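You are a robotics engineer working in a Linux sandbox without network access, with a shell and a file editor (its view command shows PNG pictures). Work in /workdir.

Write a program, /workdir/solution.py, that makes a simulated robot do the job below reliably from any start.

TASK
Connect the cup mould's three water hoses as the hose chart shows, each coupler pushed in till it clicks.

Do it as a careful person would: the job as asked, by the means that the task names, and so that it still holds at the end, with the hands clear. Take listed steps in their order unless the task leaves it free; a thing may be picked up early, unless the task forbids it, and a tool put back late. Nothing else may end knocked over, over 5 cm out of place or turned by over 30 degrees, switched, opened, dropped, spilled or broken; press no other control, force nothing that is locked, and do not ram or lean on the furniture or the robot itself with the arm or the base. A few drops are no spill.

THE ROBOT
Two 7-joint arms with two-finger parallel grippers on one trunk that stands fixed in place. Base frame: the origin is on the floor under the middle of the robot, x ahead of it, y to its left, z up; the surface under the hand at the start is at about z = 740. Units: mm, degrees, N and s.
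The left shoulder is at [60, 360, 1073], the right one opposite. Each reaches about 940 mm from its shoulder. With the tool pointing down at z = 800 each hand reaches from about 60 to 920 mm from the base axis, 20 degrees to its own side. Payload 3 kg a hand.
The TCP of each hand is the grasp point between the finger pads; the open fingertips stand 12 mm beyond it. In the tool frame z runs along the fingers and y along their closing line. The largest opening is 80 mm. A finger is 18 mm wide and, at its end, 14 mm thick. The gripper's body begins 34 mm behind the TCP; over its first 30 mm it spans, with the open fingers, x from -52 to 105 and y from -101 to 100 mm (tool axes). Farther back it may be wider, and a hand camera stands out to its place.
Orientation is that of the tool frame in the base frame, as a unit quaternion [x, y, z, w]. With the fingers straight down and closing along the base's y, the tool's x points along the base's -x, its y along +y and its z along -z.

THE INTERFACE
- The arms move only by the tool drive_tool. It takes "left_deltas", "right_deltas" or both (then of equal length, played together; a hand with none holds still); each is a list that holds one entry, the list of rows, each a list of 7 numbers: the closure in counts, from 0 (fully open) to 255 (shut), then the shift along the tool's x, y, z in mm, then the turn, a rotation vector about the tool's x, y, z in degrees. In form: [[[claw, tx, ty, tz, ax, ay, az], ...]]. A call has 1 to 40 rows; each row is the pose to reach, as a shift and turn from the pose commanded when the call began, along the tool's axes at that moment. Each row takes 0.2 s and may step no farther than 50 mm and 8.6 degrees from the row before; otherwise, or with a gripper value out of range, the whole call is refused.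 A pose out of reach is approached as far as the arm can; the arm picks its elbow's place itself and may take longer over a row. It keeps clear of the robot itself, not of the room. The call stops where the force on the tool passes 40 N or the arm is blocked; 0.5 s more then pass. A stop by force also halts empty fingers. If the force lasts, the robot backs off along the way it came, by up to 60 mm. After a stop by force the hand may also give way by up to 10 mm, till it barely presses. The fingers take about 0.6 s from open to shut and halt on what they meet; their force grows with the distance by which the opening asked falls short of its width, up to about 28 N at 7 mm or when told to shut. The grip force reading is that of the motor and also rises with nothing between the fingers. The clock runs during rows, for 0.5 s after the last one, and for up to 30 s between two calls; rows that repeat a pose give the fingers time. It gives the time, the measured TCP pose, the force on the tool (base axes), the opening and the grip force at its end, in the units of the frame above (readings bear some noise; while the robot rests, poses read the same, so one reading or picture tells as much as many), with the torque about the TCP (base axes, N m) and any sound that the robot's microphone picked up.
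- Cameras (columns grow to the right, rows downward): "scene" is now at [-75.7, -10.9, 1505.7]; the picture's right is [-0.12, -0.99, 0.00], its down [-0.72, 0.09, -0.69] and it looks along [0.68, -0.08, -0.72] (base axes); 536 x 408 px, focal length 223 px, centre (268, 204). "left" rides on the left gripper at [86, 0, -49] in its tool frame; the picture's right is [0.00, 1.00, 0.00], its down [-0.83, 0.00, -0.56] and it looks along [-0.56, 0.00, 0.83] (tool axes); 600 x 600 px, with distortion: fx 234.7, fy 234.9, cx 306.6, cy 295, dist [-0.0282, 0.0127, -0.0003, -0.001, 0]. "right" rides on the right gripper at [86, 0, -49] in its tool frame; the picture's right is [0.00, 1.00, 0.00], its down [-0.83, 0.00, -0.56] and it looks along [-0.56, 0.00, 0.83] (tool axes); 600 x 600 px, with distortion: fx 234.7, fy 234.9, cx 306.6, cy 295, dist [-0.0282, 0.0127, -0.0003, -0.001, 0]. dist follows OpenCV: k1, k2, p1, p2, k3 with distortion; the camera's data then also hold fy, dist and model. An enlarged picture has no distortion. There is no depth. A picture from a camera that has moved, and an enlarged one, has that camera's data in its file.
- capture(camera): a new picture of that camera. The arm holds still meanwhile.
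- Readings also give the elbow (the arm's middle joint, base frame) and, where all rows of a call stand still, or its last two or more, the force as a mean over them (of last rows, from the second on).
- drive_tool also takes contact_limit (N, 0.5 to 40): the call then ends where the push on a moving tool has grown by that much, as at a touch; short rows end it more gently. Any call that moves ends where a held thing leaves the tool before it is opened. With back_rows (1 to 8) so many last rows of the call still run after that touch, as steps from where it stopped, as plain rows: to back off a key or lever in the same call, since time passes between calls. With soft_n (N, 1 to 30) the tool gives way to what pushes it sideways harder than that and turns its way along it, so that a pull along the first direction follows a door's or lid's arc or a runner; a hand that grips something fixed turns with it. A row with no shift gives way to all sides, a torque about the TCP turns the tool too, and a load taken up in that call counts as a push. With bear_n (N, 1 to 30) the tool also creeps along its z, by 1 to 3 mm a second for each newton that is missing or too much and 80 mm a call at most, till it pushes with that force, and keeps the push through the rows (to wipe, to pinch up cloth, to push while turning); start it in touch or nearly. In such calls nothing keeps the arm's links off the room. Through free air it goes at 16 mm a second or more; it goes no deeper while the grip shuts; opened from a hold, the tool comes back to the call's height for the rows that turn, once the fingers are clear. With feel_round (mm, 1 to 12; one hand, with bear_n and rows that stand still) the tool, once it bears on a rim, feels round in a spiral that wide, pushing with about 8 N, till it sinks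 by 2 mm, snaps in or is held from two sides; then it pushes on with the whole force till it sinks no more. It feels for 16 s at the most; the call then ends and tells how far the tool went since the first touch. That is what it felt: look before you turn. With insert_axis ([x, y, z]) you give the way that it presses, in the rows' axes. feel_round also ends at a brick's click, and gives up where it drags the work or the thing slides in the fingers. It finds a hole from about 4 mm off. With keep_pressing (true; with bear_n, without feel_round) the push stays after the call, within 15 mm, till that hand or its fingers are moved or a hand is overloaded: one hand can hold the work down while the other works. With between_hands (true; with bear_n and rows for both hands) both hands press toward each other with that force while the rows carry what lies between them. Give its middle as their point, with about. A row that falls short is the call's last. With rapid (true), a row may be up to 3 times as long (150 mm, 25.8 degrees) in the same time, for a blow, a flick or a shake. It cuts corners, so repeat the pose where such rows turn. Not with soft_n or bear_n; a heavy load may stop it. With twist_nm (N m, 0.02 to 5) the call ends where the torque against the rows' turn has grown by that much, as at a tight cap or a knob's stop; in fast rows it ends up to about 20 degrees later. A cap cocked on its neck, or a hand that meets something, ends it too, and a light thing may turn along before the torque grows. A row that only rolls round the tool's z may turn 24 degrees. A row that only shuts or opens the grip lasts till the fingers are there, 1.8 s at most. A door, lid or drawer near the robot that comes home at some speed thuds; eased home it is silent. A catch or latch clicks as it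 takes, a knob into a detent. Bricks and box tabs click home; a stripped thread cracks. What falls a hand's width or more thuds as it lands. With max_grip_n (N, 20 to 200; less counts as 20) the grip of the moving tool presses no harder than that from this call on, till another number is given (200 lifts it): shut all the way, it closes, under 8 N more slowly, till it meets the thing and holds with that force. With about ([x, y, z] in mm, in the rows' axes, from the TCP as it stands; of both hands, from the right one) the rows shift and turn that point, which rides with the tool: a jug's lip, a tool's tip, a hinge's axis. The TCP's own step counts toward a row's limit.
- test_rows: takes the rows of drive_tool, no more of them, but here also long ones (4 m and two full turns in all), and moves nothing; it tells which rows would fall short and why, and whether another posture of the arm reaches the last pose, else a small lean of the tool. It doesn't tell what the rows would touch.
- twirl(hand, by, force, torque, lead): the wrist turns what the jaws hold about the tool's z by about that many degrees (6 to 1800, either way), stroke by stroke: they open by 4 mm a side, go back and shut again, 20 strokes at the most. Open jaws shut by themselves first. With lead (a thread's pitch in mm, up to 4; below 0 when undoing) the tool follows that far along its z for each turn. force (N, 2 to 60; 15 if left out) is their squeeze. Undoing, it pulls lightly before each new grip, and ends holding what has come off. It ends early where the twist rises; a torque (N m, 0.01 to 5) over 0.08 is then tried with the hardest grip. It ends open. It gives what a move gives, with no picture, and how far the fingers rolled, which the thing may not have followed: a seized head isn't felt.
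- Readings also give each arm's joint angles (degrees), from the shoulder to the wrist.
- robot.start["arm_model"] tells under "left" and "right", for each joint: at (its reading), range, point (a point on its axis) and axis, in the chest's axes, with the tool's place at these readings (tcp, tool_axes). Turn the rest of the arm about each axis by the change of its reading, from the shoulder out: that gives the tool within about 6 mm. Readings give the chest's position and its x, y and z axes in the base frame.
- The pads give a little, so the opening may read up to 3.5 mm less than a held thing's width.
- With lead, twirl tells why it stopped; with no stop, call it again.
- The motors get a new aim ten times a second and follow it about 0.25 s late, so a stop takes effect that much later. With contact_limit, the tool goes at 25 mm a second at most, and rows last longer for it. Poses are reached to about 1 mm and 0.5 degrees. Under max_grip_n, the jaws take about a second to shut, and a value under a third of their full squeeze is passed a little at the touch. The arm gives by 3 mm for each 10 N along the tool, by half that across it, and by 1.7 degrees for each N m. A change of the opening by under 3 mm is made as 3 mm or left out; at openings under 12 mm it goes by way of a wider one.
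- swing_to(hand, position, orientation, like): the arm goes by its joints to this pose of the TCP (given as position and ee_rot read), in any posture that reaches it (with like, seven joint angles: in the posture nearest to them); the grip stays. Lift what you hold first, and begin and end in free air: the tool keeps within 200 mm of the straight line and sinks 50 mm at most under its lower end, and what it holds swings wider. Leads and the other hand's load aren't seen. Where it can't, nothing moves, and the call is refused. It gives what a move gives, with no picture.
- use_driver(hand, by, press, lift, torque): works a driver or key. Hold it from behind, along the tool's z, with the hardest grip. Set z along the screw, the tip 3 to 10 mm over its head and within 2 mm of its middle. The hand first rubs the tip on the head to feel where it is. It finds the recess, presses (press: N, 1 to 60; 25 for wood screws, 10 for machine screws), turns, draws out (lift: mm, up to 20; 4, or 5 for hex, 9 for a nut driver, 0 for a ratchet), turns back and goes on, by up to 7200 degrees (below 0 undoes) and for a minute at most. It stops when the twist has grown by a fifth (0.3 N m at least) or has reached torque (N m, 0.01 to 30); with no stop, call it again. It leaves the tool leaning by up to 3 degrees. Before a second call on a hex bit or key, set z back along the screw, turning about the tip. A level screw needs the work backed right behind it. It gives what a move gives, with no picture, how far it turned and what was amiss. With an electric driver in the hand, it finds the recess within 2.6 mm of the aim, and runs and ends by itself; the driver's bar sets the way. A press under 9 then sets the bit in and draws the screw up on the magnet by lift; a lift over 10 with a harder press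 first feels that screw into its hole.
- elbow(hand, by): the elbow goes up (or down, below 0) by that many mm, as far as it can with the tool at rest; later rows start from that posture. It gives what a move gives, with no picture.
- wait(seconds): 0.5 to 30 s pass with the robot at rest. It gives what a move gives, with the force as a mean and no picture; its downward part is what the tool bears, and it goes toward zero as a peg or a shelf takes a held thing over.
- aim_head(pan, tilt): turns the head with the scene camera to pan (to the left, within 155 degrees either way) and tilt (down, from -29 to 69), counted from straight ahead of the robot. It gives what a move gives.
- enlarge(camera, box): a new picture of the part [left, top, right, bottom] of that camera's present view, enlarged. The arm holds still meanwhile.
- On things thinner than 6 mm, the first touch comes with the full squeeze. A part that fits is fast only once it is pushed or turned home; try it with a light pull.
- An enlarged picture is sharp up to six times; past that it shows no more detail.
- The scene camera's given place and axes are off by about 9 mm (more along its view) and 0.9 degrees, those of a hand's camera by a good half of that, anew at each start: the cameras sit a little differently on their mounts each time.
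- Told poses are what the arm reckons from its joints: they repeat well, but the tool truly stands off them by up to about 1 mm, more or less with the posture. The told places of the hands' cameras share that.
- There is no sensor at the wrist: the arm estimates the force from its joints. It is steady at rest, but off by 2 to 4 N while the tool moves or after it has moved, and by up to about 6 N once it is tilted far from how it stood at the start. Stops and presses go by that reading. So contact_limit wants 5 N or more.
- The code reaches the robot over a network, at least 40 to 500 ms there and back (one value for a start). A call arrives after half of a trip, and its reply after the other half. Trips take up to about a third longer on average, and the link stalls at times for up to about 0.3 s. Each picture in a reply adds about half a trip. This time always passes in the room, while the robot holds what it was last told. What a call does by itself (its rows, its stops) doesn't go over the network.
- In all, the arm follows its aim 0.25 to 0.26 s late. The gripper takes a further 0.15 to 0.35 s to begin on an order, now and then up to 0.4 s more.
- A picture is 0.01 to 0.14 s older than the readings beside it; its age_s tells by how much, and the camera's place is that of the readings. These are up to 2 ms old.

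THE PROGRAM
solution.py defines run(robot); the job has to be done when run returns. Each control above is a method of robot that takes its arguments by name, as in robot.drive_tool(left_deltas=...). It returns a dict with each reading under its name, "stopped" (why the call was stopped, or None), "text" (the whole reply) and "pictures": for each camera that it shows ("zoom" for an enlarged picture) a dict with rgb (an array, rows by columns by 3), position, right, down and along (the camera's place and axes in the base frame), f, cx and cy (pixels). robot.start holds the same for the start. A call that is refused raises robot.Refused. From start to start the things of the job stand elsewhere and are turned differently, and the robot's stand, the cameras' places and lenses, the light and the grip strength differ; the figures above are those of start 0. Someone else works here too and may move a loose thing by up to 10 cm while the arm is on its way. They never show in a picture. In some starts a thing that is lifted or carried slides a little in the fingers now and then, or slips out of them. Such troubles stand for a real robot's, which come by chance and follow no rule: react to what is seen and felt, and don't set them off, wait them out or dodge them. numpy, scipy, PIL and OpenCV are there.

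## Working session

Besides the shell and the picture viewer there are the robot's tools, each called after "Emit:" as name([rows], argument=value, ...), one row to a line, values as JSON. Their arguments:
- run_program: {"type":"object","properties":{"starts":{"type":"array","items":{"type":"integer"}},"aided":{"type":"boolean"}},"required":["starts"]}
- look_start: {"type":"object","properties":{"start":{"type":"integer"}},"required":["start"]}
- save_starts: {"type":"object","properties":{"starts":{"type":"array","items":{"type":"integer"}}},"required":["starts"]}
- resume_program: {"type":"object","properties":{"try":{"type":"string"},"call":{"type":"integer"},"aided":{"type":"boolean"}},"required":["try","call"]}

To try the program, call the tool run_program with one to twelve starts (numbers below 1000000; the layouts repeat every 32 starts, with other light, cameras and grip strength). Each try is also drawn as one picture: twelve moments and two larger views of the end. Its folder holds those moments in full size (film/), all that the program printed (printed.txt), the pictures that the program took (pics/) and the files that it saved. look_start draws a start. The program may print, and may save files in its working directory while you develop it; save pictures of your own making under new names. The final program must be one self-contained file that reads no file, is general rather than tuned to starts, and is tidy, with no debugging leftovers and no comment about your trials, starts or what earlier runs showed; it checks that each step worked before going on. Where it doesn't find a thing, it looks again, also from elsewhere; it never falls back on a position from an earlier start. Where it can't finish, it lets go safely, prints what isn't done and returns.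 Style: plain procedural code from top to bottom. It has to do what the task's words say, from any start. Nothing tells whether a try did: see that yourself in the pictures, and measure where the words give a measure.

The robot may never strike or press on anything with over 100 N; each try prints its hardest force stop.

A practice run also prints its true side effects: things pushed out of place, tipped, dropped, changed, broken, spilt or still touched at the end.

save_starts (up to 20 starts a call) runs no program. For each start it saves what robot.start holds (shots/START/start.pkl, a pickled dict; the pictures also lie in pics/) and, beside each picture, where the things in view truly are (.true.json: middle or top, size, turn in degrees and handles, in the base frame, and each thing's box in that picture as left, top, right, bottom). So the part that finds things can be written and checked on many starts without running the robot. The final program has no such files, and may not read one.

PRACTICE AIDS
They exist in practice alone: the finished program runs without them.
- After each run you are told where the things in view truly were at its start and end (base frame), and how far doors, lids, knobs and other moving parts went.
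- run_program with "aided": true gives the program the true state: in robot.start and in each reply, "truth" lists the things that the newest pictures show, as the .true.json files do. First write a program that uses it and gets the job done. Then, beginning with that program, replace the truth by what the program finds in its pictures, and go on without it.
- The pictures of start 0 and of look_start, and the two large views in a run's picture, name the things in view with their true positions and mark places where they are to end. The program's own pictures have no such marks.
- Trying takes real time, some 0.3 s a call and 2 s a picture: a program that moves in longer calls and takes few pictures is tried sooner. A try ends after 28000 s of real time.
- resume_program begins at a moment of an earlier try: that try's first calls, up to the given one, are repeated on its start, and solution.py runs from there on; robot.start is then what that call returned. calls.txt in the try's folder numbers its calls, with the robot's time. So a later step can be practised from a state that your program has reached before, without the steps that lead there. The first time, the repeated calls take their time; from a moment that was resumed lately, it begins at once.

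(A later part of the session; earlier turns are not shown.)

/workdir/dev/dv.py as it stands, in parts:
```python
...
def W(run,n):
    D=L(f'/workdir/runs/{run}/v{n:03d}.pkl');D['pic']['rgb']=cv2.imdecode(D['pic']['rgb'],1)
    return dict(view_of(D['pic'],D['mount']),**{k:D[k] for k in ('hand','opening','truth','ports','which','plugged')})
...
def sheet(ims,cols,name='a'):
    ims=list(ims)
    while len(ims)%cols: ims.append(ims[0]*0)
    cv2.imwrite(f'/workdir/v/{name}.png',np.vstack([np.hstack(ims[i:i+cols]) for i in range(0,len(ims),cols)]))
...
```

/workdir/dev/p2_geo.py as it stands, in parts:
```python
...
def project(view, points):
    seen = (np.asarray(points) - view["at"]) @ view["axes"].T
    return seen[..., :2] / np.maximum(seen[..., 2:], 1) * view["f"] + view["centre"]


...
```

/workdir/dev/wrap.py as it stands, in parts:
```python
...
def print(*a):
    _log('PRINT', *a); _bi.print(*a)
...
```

View /workdir/v/a.png

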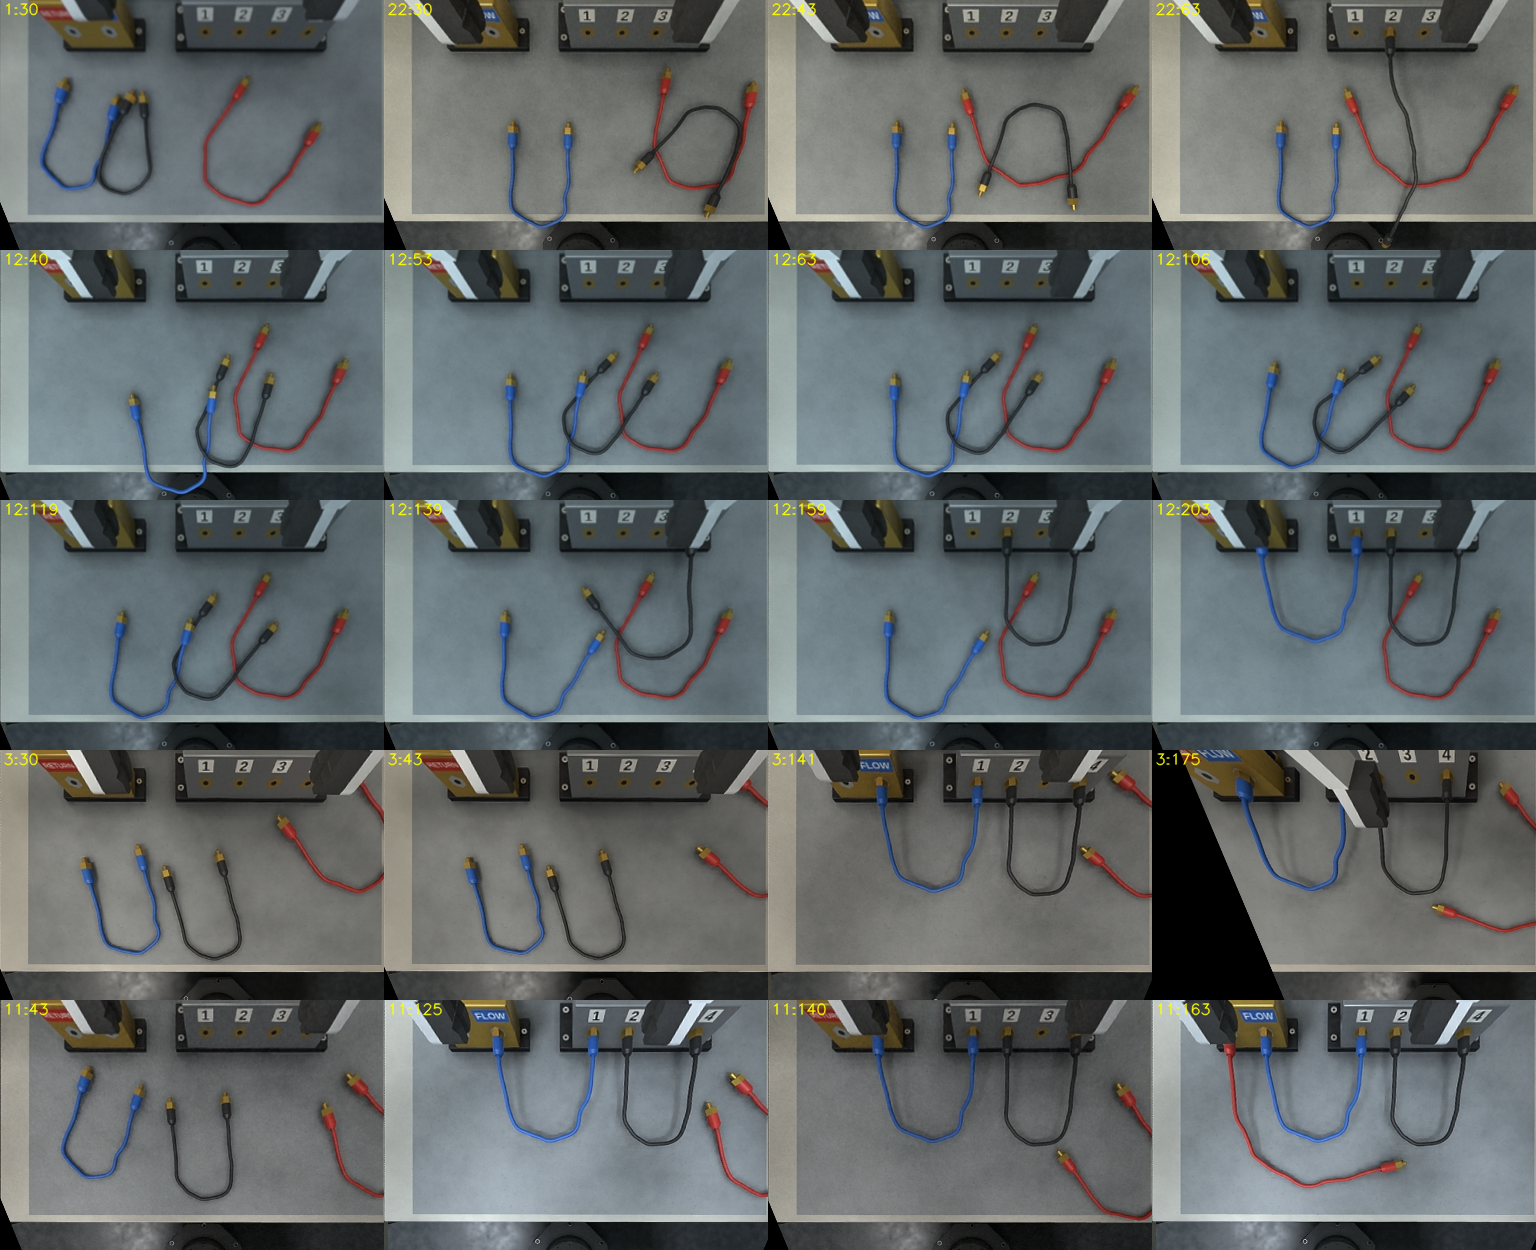

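```bash
cd /workdir/dev; python3 - <<'E'
from dv import *
v=W('012_start1',30); print(v['picture']['rgb'].shape,v['f'],v['centre'])
im=v['picture']['rgb'][:,:,::-1]
c=project(v,np.array([560,150,745.])).astype(int)
def cr(x):
    if x.ndim==2: x=cv2.cvtColor(np.uint8(x*255),cv2.COLOR_GRAY2BGR)
    return cv2.resize(x[c[1]-80:c[1]+80,c[0]-80:c[0]+80],(450,450),interpolation=cv2.INTER_NEAREST)
sheet([cv2.resize(im,(450,450),interpolation=cv2.INTER_AREA),cr(im),cr(v['blue'])],3)
E
```

```text
(600, 600, 3) 231.9 [304.6 294.3]
```

View /workdir/v/a.png

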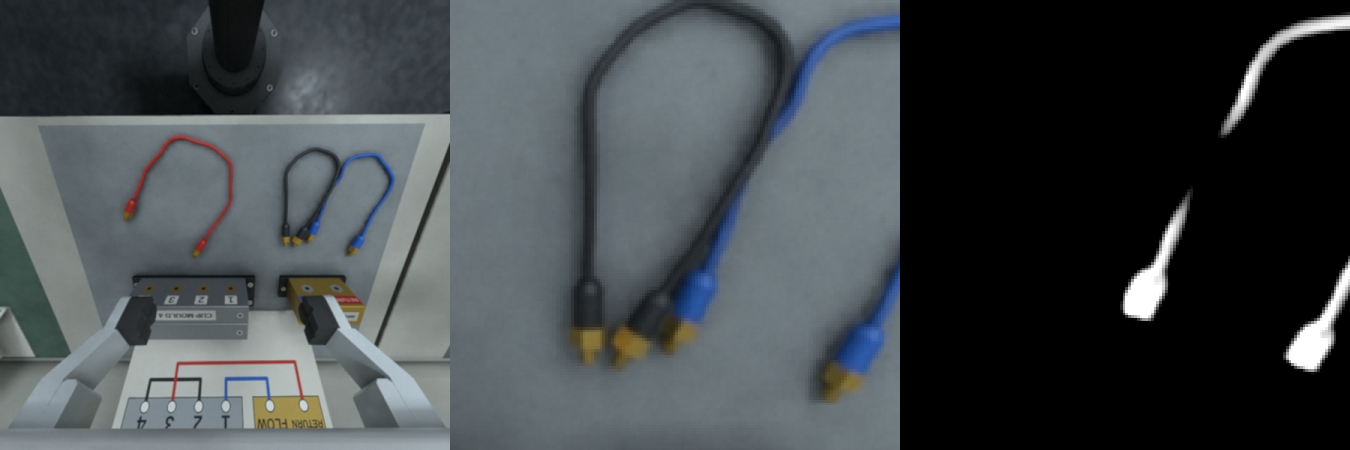

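```bash
cd /workdir/dev && ls && cat mk.sh && wc -l p*.py main.py wrap.py && cat p1_head.py p2_geo.py p3_ports.py
```

```text
cal.pkl
cal0.py
calls.sh
dv.py
geo.py
ik.py
lay.py
lg.sh
lib0.py
m.py
main.py
mk.sh
mont.py
p1_head.py
p2_geo.py
p3_ports.py
p4_coup.py
p5_move.py
p6_plan.py
p7_act.py
sm.sh
st.py
state.py
sv.py
t1.py
t2.py
t3.py
t4.py
t5.py
t6.py
t7.py
t8.py
t9.py
wrap.py
x1.py
x2.py
#!/bin/bash
cd /workdir/dev; cat p1_head.py p2_geo.py p3_ports.py p4_coup.py p5_move.py p6_plan.py p7_act.py "$@" > ../solution.py; python3 -m py_compile ../solution.py
   37 p1_head.py
   97 p2_geo.py
  103 p3_ports.py
  160 p4_coup.py
  139 p5_move.py
  139 p6_plan.py
  225 p7_act.py
   30 main.py
   60 wrap.py
  990 total
"""Connect the cup mould's three water hoses as the hose chart shows.

Lengths are in mm, angles in degrees and forces in N. A pose is [x, y, z, yaw, pitch] in the
base frame. A hand at yaw 0 and pitch 0 points down with its camera behind it; pitch leans
its fingers forward. A coupler's pose is that of the joint between its sleeve and its
hexagon, heading for the nipple, with the hexagon's roll as a sixth number.
"""
import itertools

import cv2
import numpy as np
from scipy.ndimage import map_coordinates
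from scipy.optimize import least_squares, minimize
from scipy.spatial.distance import cdist
from scipy.spatial.transform import Rotation

HANDS = {"left": 1, "right": -1}
SHOULDERS = {hand: np.array([60.0, 360.0 * side, 1073.0]) for hand, side in HANDS.items()}
PORTS = ("RETURN", "FLOW", "1", "2", "3", "4")
CHART = {"black": ("2", "4"), "blue": ("FLOW", "1"), "red": ("RETURN", "3")}
COLOURS = tuple(CHART)  # in the order of work: red spans the other two, so it comes last
UP = np.array([0.0, 0.0, 1.0])

TABLE_Z = 740.0
PORT_HEIGHT = 50.0
BLOCK_HEIGHT = 100.0
MANIFOLD_PITCH = 64.0
MOULD_PITCH = 60.0

SLEEVE_RADIUS = 8.8
HOSE_RADIUS = 3.5
HOSE_AT, CONE_AT, GRIP_AT, SHOULDER_AT, TIP_AT = -28.2, -22.4, -12.0, 12.0, 24.8

LEAN = 15.0  # keeps the gripper's body off the block while a coupler is held level
SEAT = np.array([0.0, 0.0, -5.5, -LEAN])
SLEEVE_OPENING, HOSE_OPENING = 28.0, 22.0
HOSE_GRIP_HEIGHT = 7.5


# ---------------------------------------------------------------- geometry

def frame(yaw, pitch=0.0, roll=0.0):
    """Matrix whose columns are forward, left and up."""
    return Rotation.from_euler("ZYX", [yaw, -pitch, roll], degrees=True).as_matrix()


def place(pose, points):
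    """Base coordinates of points given as forward, left and up of a pose."""
    return pose[:3] + np.asarray(points, float) @ frame(*pose[3:5]).T


def relative(pose, points):
    """Forward, left and up of a pose for points given in base coordinates."""
    return (np.asarray(points)[..., :3] - pose[:3]) @ frame(*pose[3:5])


def shifted(pose, forward=0.0, left=0.0, up=0.0, yaw=0.0, pitch=0.0):
    """A pose moved along its own level axes."""
    return pose[:5] + np.r_[frame(pose[3]) @ [forward, left, up], yaw, pitch]


def lattice(*axes):
    """All combinations of the given values, one to a row."""
    return np.stack(np.meshgrid(*axes, indexing="ij"), -1).reshape(-1, len(axes)).astype(float)


def rings(count, *sections):
    """Points round the forward axis, for sections given as place and radius."""
    turn = np.arange(count) * 2 * np.pi / count
    return np.vstack([np.c_[np.full(count, at), r * np.cos(turn), r * np.sin(turn)] for at, r in sections])


def wrapped(angle, middle=0.0):
    return (angle - middle + 180) % 360 - 180 + middle


# ---------------------------------------------------------------- pictures

def ramp(values, none, full):
    return np.clip((values - none) / (full - none), 0, 1)


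def camera(picture, mount):
    """The pinhole camera of a picture, corrected by the shift and turn of its mount."""
    axes = np.array([picture["right"], picture["down"], picture["along"]])
    return {"at": picture["position"] + mount[:3] @ axes,
            "axes": Rotation.from_rotvec(mount[3:], degrees=True).as_matrix() @ axes,
            "f": picture["f"], "centre": np.array([picture["cx"], picture["cy"]]) - 0.5}


def view_of(picture, mount):
    """A camera together with maps, from 0 to 1, of how much each pixel shows each colour."""
    rgb = cv2.GaussianBlur(picture["rgb"].astype(np.float32), (0, 0), 0.7)
    tint = np.log((rgb + 8) / (rgb[..., 1:2] + 8))
    cast = np.median(np.vstack([tint[np.abs(tint).max(2) < 0.28], np.zeros(3)]), 0)
    red, _, blue = np.float32(tint - cast).transpose(2, 0, 1)
    view = dict(camera(picture, mount), picture=picture)
    view["brass"] = ramp(-blue, 0.1, 0.5) * ramp(red, -0.06, 0.04) * ramp(red, 0.75, 0.5)
    view["red"] = ramp(red, 0.2, 0.7) * (1 - view["brass"])
    view["blue"] = ramp(blue - red, 0.25, 0.85)
    coloured = np.clip(view["brass"] + view["red"] + view["blue"], 0, 1)
    light = rgb.max(2)
    ground = np.percentile(light[:400][coloured[:400] < 0.5], 60)
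    view["black"] = ramp(light / ground, 0.72, 0.47) * (1 - coloured)
    return view


def project(view, points):
    seen = (np.asarray(points) - view["at"]) @ view["axes"].T
    return seen[..., :2] / np.maximum(seen[..., 2:], 1) * view["f"] + view["centre"]


def back_project(view, pixels, origin, normal=UP):
    """Where the pixels' rays meet the plane through origin."""
    flat = (np.asarray(pixels, float) - view["centre"]) / view["f"]
    rays = np.concatenate([flat, np.ones_like(flat[..., :1])], -1) @ view["axes"]
    return view["at"] + rays * ((origin - view["at"]) @ normal / (rays @ normal))[..., None]


def sample(view, name, points):
    """A colour map's values at points in space; 0 outside the picture."""
    pixels = project(view, points)
    return map_coordinates(view[name], [pixels[..., 1], pixels[..., 0]], order=1)


def outline(view, points):
    """The convex outline of points in the picture, in sixteenths of a pixel."""
    return cv2.convexHull(np.clip(project(view, points) * 16, -1e6, 1e6).round().astype(np.int32))


def blobs(mask, least, most=np.inf):
    """Centres of a mask's patches with an area in the given range."""
    _, _, stats, centres = cv2.connectedComponentsWithStats(mask.astype(np.uint8))
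    return centres[1:][(stats[1:, 4] >= least) & (stats[1:, 4] <= most)]


# ---------------------------------------------------------------- seeing the ports

def hexagon_scores(view, pose, left, right, height):
    """Match a port's hexagon on the face round a pose, every half millimetre: +1 for brass
    on steel, -1 for steel on brass. Gives the scores and their places."""
    rim = 17
    across, up = np.meshgrid(np.arange(left + rim, -right - rim - 0.1, -0.5),
                             np.arange(-height - rim, height + rim + 0.1, 0.5))
    points = place(pose, np.stack([0 * up, across, up], -1))
    grain = np.indices(up.shape).sum(0) % 2 * 0.05  # keeps plain patches from matching
    face = np.float32(sample(view, "brass", points) + grain)
    across, up = np.abs(np.meshgrid(*[np.arange(-rim, rim + 0.1, 0.5)] * 2))
    size = np.maximum(across, across / 2 + up * 0.866)
    pattern = np.clip((11 - size) / 1.5 + 0.5, 0, 1).astype(np.float32)
    counted = ((np.hypot(across, up) > 7) & (size < 14.5)).astype(np.float32)
    scores = cv2.matchTemplate(face, pattern, cv2.TM_CCOEFF_NORMED, mask=counted)
    return scores, points[2 * rim:-2 * rim, 2 * rim:-2 * rim]


def find_row(view):
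    """Rough poses of all six ports, or None: four brass rings in a line, and to their left
    the manifold's pair, of which FLOW is under the blue label."""
    spots = back_project(view, blobs(view["brass"] > 0.4, 12, 2000), UP * (TABLE_Z + PORT_HEIGHT))
    for first, last in itertools.permutations(spots, 2):
        across = first - last
        if abs(np.linalg.norm(across) - 3 * MOULD_PITCH) > 12 or across[1] < 2 * MOULD_PITCH:
            continue
        mould = np.linspace(first, last, 4)
        if cdist(mould, spots).min(1).max() > 5:
            continue
        yaw = np.degrees(np.arctan2(-across[0], across[1]))
        scores, points = hexagon_scores(view, np.r_[first, yaw, 0], 400, -80, 20)
        scores, step = cv2.dilate(-scores, np.ones((5, 7))), int(2 * MANIFOLD_PITCH)
        pairs = (scores[:, :-step] + scores[:, step:]) / 2
        if pairs.max() < 0.7:
            continue
        row, column = np.unravel_index(pairs.argmax(), pairs.shape)
        poses = [np.r_[point, yaw, 0] for point in (points[row, column], points[row, column + step], *mould)]
        label = lattice([0], range(-24, 25, 4), range(24, 43, 3))
        poses[:2] = sorted(poses[:2], key=lambda pose: sample(view, "blue", place(pose, label)).mean())
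        return dict(zip(PORTS, poses))
    return None


def find_port(view, name, pose, reach):
    """The middle of a port on the face within reach of a pose, or None."""
    scores, points = hexagon_scores(view, pose, reach, reach, reach)
    scores = scores if name.isdigit() else -scores
    if scores.max() < 0.82:
        return None
    peak = points[np.unravel_index(scores.argmax(), scores.shape)]
    weight = np.maximum(scores - scores.max() + 0.06, 0) * (np.linalg.norm(points - peak, axis=2) < 3)
    return np.tensordot(weight, points, 2) / weight.sum()


def find_pads(views):
    """The open finger pads, as pairs of a place and a pixel in the first view. They are the
    dark patches that stay put while the hand moves."""
    light = np.percentile([view["picture"]["rgb"].max(2) for view in views], 65, axis=0)
    dark, ground = np.percentile(light[350:460, 140:470], [4, 50])
    mask = cv2.morphologyEx(np.uint8(light < 0.62 * dark + 0.38 * ground), cv2.MORPH_OPEN, np.ones((5, 5)))
    pairs = []
    for side in (-1, 1):
        pad = place(views[0]["hand"], [0, side * (views[0]["opening"] / 2 + 5.2), -2.3])
        pairs += [(pad, pixel) for pixel in blobs(mask, 1200, 4000)
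                  if np.linalg.norm(pixel - project(views[0], pad)) < 50]
    return pairs


def calibrate(views, rough):
    """Solve for a hand camera's mount and the ports' poses as that arm reckons them."""
    sights = []
    for view in views:
        for index, name in enumerate(PORTS):
            point = find_port(view, name, rough[name], 24)
            if point is not None:
                sights.append((view["picture"], index, project(view, point)))
    counts = np.bincount([index for _, index, _ in sights], minlength=6)
    if counts[:2].sum() < 2 or counts[2:].sum() < 8:
        return None
    pads = find_pads(views)
    gaps = np.array([np.linalg.norm(rough[name][:2] - rough["1"][:2]) for name in PORTS[:2]])

    def row(x):
        lefts = np.r_[gaps + x[11], -MOULD_PITCH * np.arange(4)]
        return x[6:9] + np.outer(lefts, frame(x[9], 0, x[10])[:, 1])

    def miss(picture, mount, point, pixel):
        eye = camera(picture, mount)
        return (project(eye, point) - pixel) * ((point - eye["at"]) @ eye["axes"][2]) / eye["f"]

    def errors(x):
        ports = row(x)
        misses = [miss(picture, x[:6], ports[index], pixel) for picture, index, pixel in sights]
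        misses += [2 * miss(views[0]["picture"], x[:6], pad, pixel) for pad, pixel in pads]
        return np.r_[np.ravel(misses), x[:3] / 15, x[3:6], x[10]]

    fit = least_squares(errors, np.r_[np.zeros(6), rough["1"][:4], 0, 0], loss="soft_l1", f_scale=0.5)
    if np.percentile(np.abs(fit.fun), 80) > 1.0:
        return None
    return fit.x[:6], {name: np.r_[point, fit.x[9], 0] for name, point in zip(PORTS, row(fit.x))}
```

```bash
cd /workdir/dev && cat p4_coup.py p5_move.py
```

```text
# ---------------------------------------------------------------- seeing the couplers

COUPLER_PARTS = ((1, rings(12, (HOSE_AT - 10, HOSE_RADIUS), (HOSE_AT, HOSE_RADIUS))),
                 (1, rings(24, (HOSE_AT, 6), (CONE_AT, SLEEVE_RADIUS), (0, SLEEVE_RADIUS))),
                 (2, rings(6, (0, 10.3), (SHOULDER_AT, 10.3))),
                 (2, rings(12, (SHOULDER_AT, 4.3), (TIP_AT - 2.6, 4.3), (TIP_AT, 2.6))))


def find_couplers(view, hidden):
    """Rough poses of the loose couplers, as pairs of colour and pose. Brass that is seen
    within one of the hidden bodies doesn't count."""
    brass = np.uint8(view["brass"] > 0.5)
    for body in hidden:
        cv2.fillConvexPoly(brass, outline(view, body), 0, shift=4)
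    spots = back_project(view, np.argwhere(brass)[:, ::-1], UP * (TABLE_Z + 12))
    spots = np.unique((spots / 2).round(), axis=0) * 2
    spots = spots[np.linalg.norm(spots - view["at"], axis=1) < 700]
    yaws = np.arange(-180, 180, 8)
    turns = np.array([frame(yaw).T for yaw in yaws])

    def share(name, forward, left):
        return sample(view, name, spots[:, None, None] + lattice(forward, left, [0]) @ turns).mean(-1)

    head = (2 * share("brass", [-3, 3], [-7, 0, 7]) + share("brass", [9, 13], [0])) / 3
    head -= (share("brass", [13], [-9, 9]) + share("brass", [23], [0])) / 6
    scores = np.array([np.minimum(head + 0.2, sleeve + 0.2) + head + sleeve + share(colour, [-40, -46], [0]) / 3
                       - share(colour, [-14, -26], [-14, 14]) / 3
                       for colour in COLOURS for sleeve in [share(colour, [-12, -20, -28], [-6, 0, 6])]])
    found = []
    while scores.size and scores.max() > 2.6:
        colour, spot, turn = np.unravel_index(scores.argmax(), scores.shape)
        pose = np.r_[spots[spot], yaws[turn], 0]
        found.append((COLOURS[colour], np.r_[shifted(pose, -SHOULDER_AT / 2), 0], scores.max()))
        scores[:, cdist(spots, place(pose, [[0, 0, 0], [9, 0, 0]])).min(1) < 14] = 0
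    return found


def trace_hose(view, colour, coupler):
    """Poses along a coupler's hose, 6 mm apart, each heading for the coupler."""
    start = back_project(view, project(view, place(coupler, [HOSE_AT, 0, 0])), UP * (TABLE_Z + 6))
    poses = [np.r_[start, wrapped(coupler[3]), 0]]
    bends = lattice(range(-30, 31, 3), range(-20, 21, 4))
    while len(poses) < 90:
        yaws = np.radians(poses[-1][3] + bends[:, :1] + bends[:, 1:] * np.arange(6))
        ahead = np.stack([np.cos(yaws), np.sin(yaws), 0 * yaws], -1)
        lines = poses[-1][:3] - 6 * ahead.cumsum(1)
        across = [sample(view, colour, lines + left * np.cross(UP, ahead)) for left in (-7, -2.5, 0, 2.5, 7)]
        ridge = np.tensordot([-0.25, 0.35, 0.3, 0.35, -0.25], across, 1) @ [0.25, 0.2, 0.15, 0.15, 0.15, 0.1]
        best = np.argmax(ridge - np.sum((bends / 70) ** 2, 1))
        if ridge[best] < 0.25:
            break
        poses.append(np.r_[lines[best, 0], np.degrees(yaws[best, 0]), 0])
    return poses[:max(len(poses) - 5, 1)]


def centre_on_hose(view, colour, guess):
    """The pose on the hose's middle line that is next to a guess, or None."""
    line = lattice(range(-14, 15, 4), [-6.5, -2.5, 0, 2.5, 6.5], [0]).reshape(-1, 5, 3)
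    poses = [shifted(guess, 0, left, 0, yaw) for left, yaw in lattice(range(-9, 10), range(-24, 25, 4))]
    ridge = sample(view, colour, [place(pose, line) for pose in poses]).mean(1) @ [-0.25, 0.35, 0.3, 0.35, -0.25]
    return poses[ridge.argmax()] if ridge.max() > 0.5 else None


def gap_at(view, colour, port):
    """How far the coupler in a port stands out from home; None if none is in it."""
    gaps = np.arange(-3, 14, 0.5)

    def share(name, forward):
        patch = lattice(forward, [-5, -2, 2, 5], [SLEEVE_RADIUS - 1])
        return sample(view, name, [place(port, patch - [SHOULDER_AT + gap, 0, 0]) for gap in gaps]).mean(1)

    sleeve, head = share(colour, range(-20, 0)), share("brass", range(1, 8))
    best = np.argmax(head - share("brass", range(-7, 0)))
    return gaps[best] if min(sleeve[best], head[best]) > 0.45 else None


def coupler_misfit(views, colour, guess):
    """A function that tells how badly a coupler's pose explains the pictures: -1 where all
    of its outline is filled with the right colours, +1 where none is."""
    costs = []
    for view in views:
        area = 800 * (view["f"] / np.linalg.norm(guess[:3] - view["at"])) ** 2 * len(views)
        costs.append([np.float32((1 - 2 * view[name]) / area) for name in (colour, "brass")])

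    def misfit(pose):
        axes, total = frame(*pose[3:6]), 0.0
        for view, cost in zip(views, costs):
            from_behind = (pose[:3] - view["at"]) @ axes[:, 0] > 0
            labels = np.zeros(cost[0].shape, np.uint8)
            for label, points in COUPLER_PARTS[::-1 if from_behind else 1]:
                cv2.fillConvexPoly(labels, outline(view, pose[:3] + points @ axes.T), label, shift=4)
            x, y, width, height = cv2.boundingRect(labels)
            box = np.s_[y:y + height, x:x + width]
            total += sum(cost[k][box][labels[box] == k + 1].sum() for k in (0, 1))
        return total

    return misfit


def refine(cost, start, steps):
    """The values near start at which a cost is least, and that cost."""
    for scale in (1, 0.5, 0.25):
        simplex = np.vstack([start, start + np.diag(steps) * scale])
        best = minimize(cost, start, method="Nelder-Mead", options={"initial_simplex": simplex, "maxfev": 250})
        start = best.x
    return start, best.fun


def fit_coupler(views, colour, guess):
    """The pose of a lying coupler and its misfit. Two views also give its height."""
    misfit = coupler_misfit(views, colour, guess)
    ray = views[0]["at"] - guess[:3]
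    ray = np.r_[ray / ray[2], 0, 0, 0]
    heights = TABLE_Z + SLEEVE_RADIUS + np.arange(0, 40, 3)
    start = min((guess + ray * (height - guess[2]) for height in heights), key=misfit)
    return refine(lambda pose: misfit(pose) + (pose[4] / 150) ** 2, start, [2, 2, 3, 6, 5, 15])


def fit_held(view, expected, play):
    """How the coupler sits in the fingers, and how clearly that shows. The seat is its grip
    point's offset forward, left and up from the TCP and its pitch against the hand. From
    behind, the sleeve mirrors the room, so this goes by its round edges, not its colour."""
    light = cv2.GaussianBlur(np.log(view["picture"]["rgb"] + np.float32(12)), (0, 0), 1.6)
    down, right = np.gradient(light, axis=(0, 1))
    weight = ((right ** 2 + down ** 2).sum(2) + 0.008 ** 2) ** -0.8
    edges = dict(view, upright=(right ** 2 - down ** 2).sum(2) * weight, slanted=2 * (right * down).sum(2) * weight)
    top, low, around = np.r_[36:145:6], np.r_[205:245:5, 300:340:5], np.r_[-30:211:12]
    rims = ((0, SLEEVE_RADIUS, top), (CONE_AT, SLEEVE_RADIUS, top), (CONE_AT, SLEEVE_RADIUS, low), (HOSE_AT, 6, around))
    along, radius, turn = np.vstack([lattice([at - GRIP_AT], [r], turns) for at, r, turns in rims]).T
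    turn = np.radians(turn) + [[0], [0.01]]
    arcs = np.stack([0 * turn + along, radius * np.cos(turn), radius * np.sin(turn)], -1)
    splits = np.cumsum([len(turns) for _, _, turns in rims[:-1]])

    def scores(seats):
        turns = Rotation.from_euler("Y", -seats[:, 3:], degrees=True).as_matrix()
        points, beside = place(view["hand"], seats[:, None, :3] + arcs[:, None] @ turns.transpose(0, 2, 1))
        pixels = project(view, points)
        run = project(view, beside) - pixels
        slope = 2 * np.arctan2(run[..., 1], run[..., 0])
        match = -np.cos(slope) * sample(edges, "upright", points) - np.sin(slope) * sample(edges, "slanted", points)
        front, rear, under, ring = [part.mean(1) for part in np.split(match, splits, 1)]
        apart = ramp(np.subtract(*np.split(pixels[..., 1], splits, 1)[:2]).mean(1), 4, 12)  # else one edge counts twice
        doubt = np.sum(((seats - expected) / [4 * play, 10, 100, 200]) ** 2, 1)
        return front + apart * (rear + np.minimum(front, rear)) + 0.7 * (under + ring) - doubt

    seats = expected + lattice(np.r_[-play:play + 1:3], [-0.5, 0, 0.5], np.r_[-8:8:0.4], np.r_[-18:36.1:1.5])
    seat = seats[scores(seats).argmax()]
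    for size in (1, 0.5, 0.25):
        seats = seat + lattice(*[np.r_[-3:4]] * 4) * [0.8, 0.12, 0.2, 0.5] * size
        values = scores(seats)
        seat = seats[values.argmax()]
    return seat, values.max()


def held_pose(hand, seat):
    """The pose of a coupler that sits so in a hand at that pose."""
    grip = np.r_[place(hand, seat[:3]), hand[3], hand[4] + seat[3]]
    return np.r_[place(grip, [-GRIP_AT, 0, 0]), grip[3:]]


# ---------------------------------------------------------------- moving and looking

def hand_pose(job, hand):
    reading = job["reading"]
    axes = Rotation.from_quat(reading[hand + "_ee_rot"]).as_matrix() * [-1, 1, -1]
    yaw, pitch, _ = Rotation.from_matrix(axes).as_euler("ZYX", degrees=True)
    return for_wrist(hand, np.r_[reading[hand + "_position"], yaw, -pitch])


def bearing(hand, pose):
    """The direction in which a pose lies from this hand's shoulder."""
    x, y, _ = pose[:3] - SHOULDERS[hand]
    return np.degrees(np.arctan2(y, x))


def wrist_turn(hand, pose):
    """How far the wrist is turned from the middle of its range at a pose."""
    return wrapped(pose[3] - bearing(hand, pose) + 45 * HANDS[hand])


def for_wrist(hand, pose):
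    """The same pose, its yaw counted within the turn that this hand's wrist can make."""
    return np.r_[pose[:3], wrapped(pose[3], bearing(hand, pose) - 35 * HANDS[hand]), pose[4]]


def in_reach(hand, pose):
    return 330 < np.linalg.norm(place(pose, [0, 0, 207]) - SHOULDERS[hand]) < 760


def rows_to(job, hand, poses, opening):
    """One row of drive_tool for each pose."""
    tool = Rotation.from_quat(job["reading"][hand + "_ee_rot"]).as_matrix()
    rows = []
    for pose in poses:
        shift = (pose[:3] - job["reading"][hand + "_position"]) @ tool
        turn = Rotation.from_matrix(tool.T @ (frame(*pose[3:5]) * [-1, 1, -1])).as_rotvec(degrees=True)
        rows.append([round(255 * (1 - opening / 80)), *np.r_[shift, turn].tolist()])
    return {hand + "_deltas": [rows]}


def heard(job, sound):
    return any(line.startswith("heard") and sound in line for line in job["reading"]["text"].splitlines())


def move(robot, job, hand, poses, opening, step=40.0, **options):
    """Take a hand through poses, by step mm a row at most. False if it was stopped."""
    way = [hand_pose(job, hand)]
    for pose in poses:
        start, leg = way[-1], for_wrist(hand, pose) - way[-1]
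        count = int(max(np.linalg.norm(leg[:3]) / step, np.linalg.norm(leg[3:]) / 7)) + 1
        way += [start + leg * (k + 1) / count for k in range(count)]
    for first in range(1, len(way), 30):
        job["reading"] = robot.drive_tool(**rows_to(job, hand, way[first:first + 30], opening), **options)
        job["popped"] |= heard(job, "pop")
        if job["reading"]["stopped"] or "out of reach" in job["reading"]["text"]:
            return False
    return True


def swing(robot, job, hand, pose):
    """Take an empty hand up and over to a high pose, and its arm into an easy posture."""
    now, side = hand_pose(job, hand), HANDS[hand]
    move(robot, job, hand, [shifted(now, up=max(TABLE_Z + 190 - now[2], 0))], 80)
    turn = -side * bearing(hand, pose)
    posture = [turn, 20, 0, 110, 0, 60, turn + side * for_wrist(hand, pose)[3]]
    orientation = Rotation.from_matrix(frame(*pose[3:5]) * [-1, 1, -1]).as_quat()
    try:
        job["reading"] = robot.swing_to(hand=hand, position=pose[:3].tolist(),
                                        orientation=orientation.tolist(), like=np.round(posture).tolist())
    except robot.Refused:
        move(robot, job, hand, [pose], 80)


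def set_fingers(robot, job, hand, opening):
    """Open or shut the fingers in place; gives the opening that they reach."""
    row = [round(255 * (1 - opening / 80)), 0, 0, 0, 0, 0, 0]
    job["reading"] = robot.drive_tool(**{hand + "_deltas": [[row, row]]}, max_grip_n=40)
    return job["reading"][hand + "_opening"]


def look(robot, job, hand, point=None, size=600):
    """A view from a hand's camera: all of it, or size pixels round a point, enlarged."""
    pose, corner = hand_pose(job, hand), np.zeros(2)
    if point is not None:
        eye = job["eyes"][hand]
        pixel = project(eye, place(eye["hand"], (point - pose[:3]) @ frame(*pose[3:])))
        corner = np.clip(pixel - size / 2, 0, 600 - size)
    box = [int(edge) for edge in np.r_[corner, corner + size]]
    picture = robot.enlarge(camera=hand, box=box)["pictures"]["zoom"]
    return dict(view_of(picture, job["mounts"][hand]), hand=pose, opening=job["reading"][hand + "_opening"])


def park(robot, job, hand):
    """Take an empty hand up and out to its own side."""
    rest = np.array([620, 480 * HANDS[hand], TABLE_Z + 230, 0, -10])
    if np.linalg.norm(hand_pose(job, hand) - rest) > 20:
        swing(robot, job, hand, rest)


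def locate_row(robot, job):
    """Rough poses of the ports from the head's camera, else from a hand's; None if unseen."""
    pan, tilt = job["reading"]["head pan, tilt"]
    for turn, nod in ((0, 0), (0, -10), (18, -5), (-18, -5), (0, 10), (36, -5), (-36, -5)):
        if turn or nod:
            job["reading"] = robot.aim_head(pan=pan + turn, tilt=tilt + nod)
        picture = robot.enlarge(camera="scene", box=[168, 110, 368, 262])["pictures"]["zoom"]
        rough = find_row(view_of(picture, np.zeros(6)))
        if rough:
            return rough
    for hand, side in HANDS.items():
        for y in (300, 100, -100):
            move(robot, job, hand, [np.array([520, side * y, TABLE_Z + 260, 0, 10])], 80)
            rough = rough or find_row(look(robot, job, hand))
        park(robot, job, hand)
        if rough:
            return rough
    return None


def measure_ports(robot, job, hand, rough):
    """Look at the ports from several sides, to learn their poses and the camera's mount."""
    side, views = HANDS[hand], []
    middle = np.mean(list(rough.values()), 0)
    stations = ((220, 40, 200, 0, 5), (160, 130, 120, -30, 20), (120, 10, 85, 0, 35),
                (170, -60, 120, 25, 20), (230, 20, 90, 0, 30))
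    for extra in (0, 30):
        for back, left, up, yaw, pitch in stations:
            move(robot, job, hand, [shifted(middle, -back - extra, side * left, up + extra, side * yaw, pitch)], 80)
            views.append(look(robot, job, hand))
        if extra:
            rough = find_row(views[0]) or rough
        solved = calibrate(views, rough)
        if solved:
            job["mounts"][hand], job["ports"][hand] = solved
            job["eyes"][hand] = dict(camera(views[0]["picture"], solved[0]), hand=views[0]["hand"])
            return True
    return False
```

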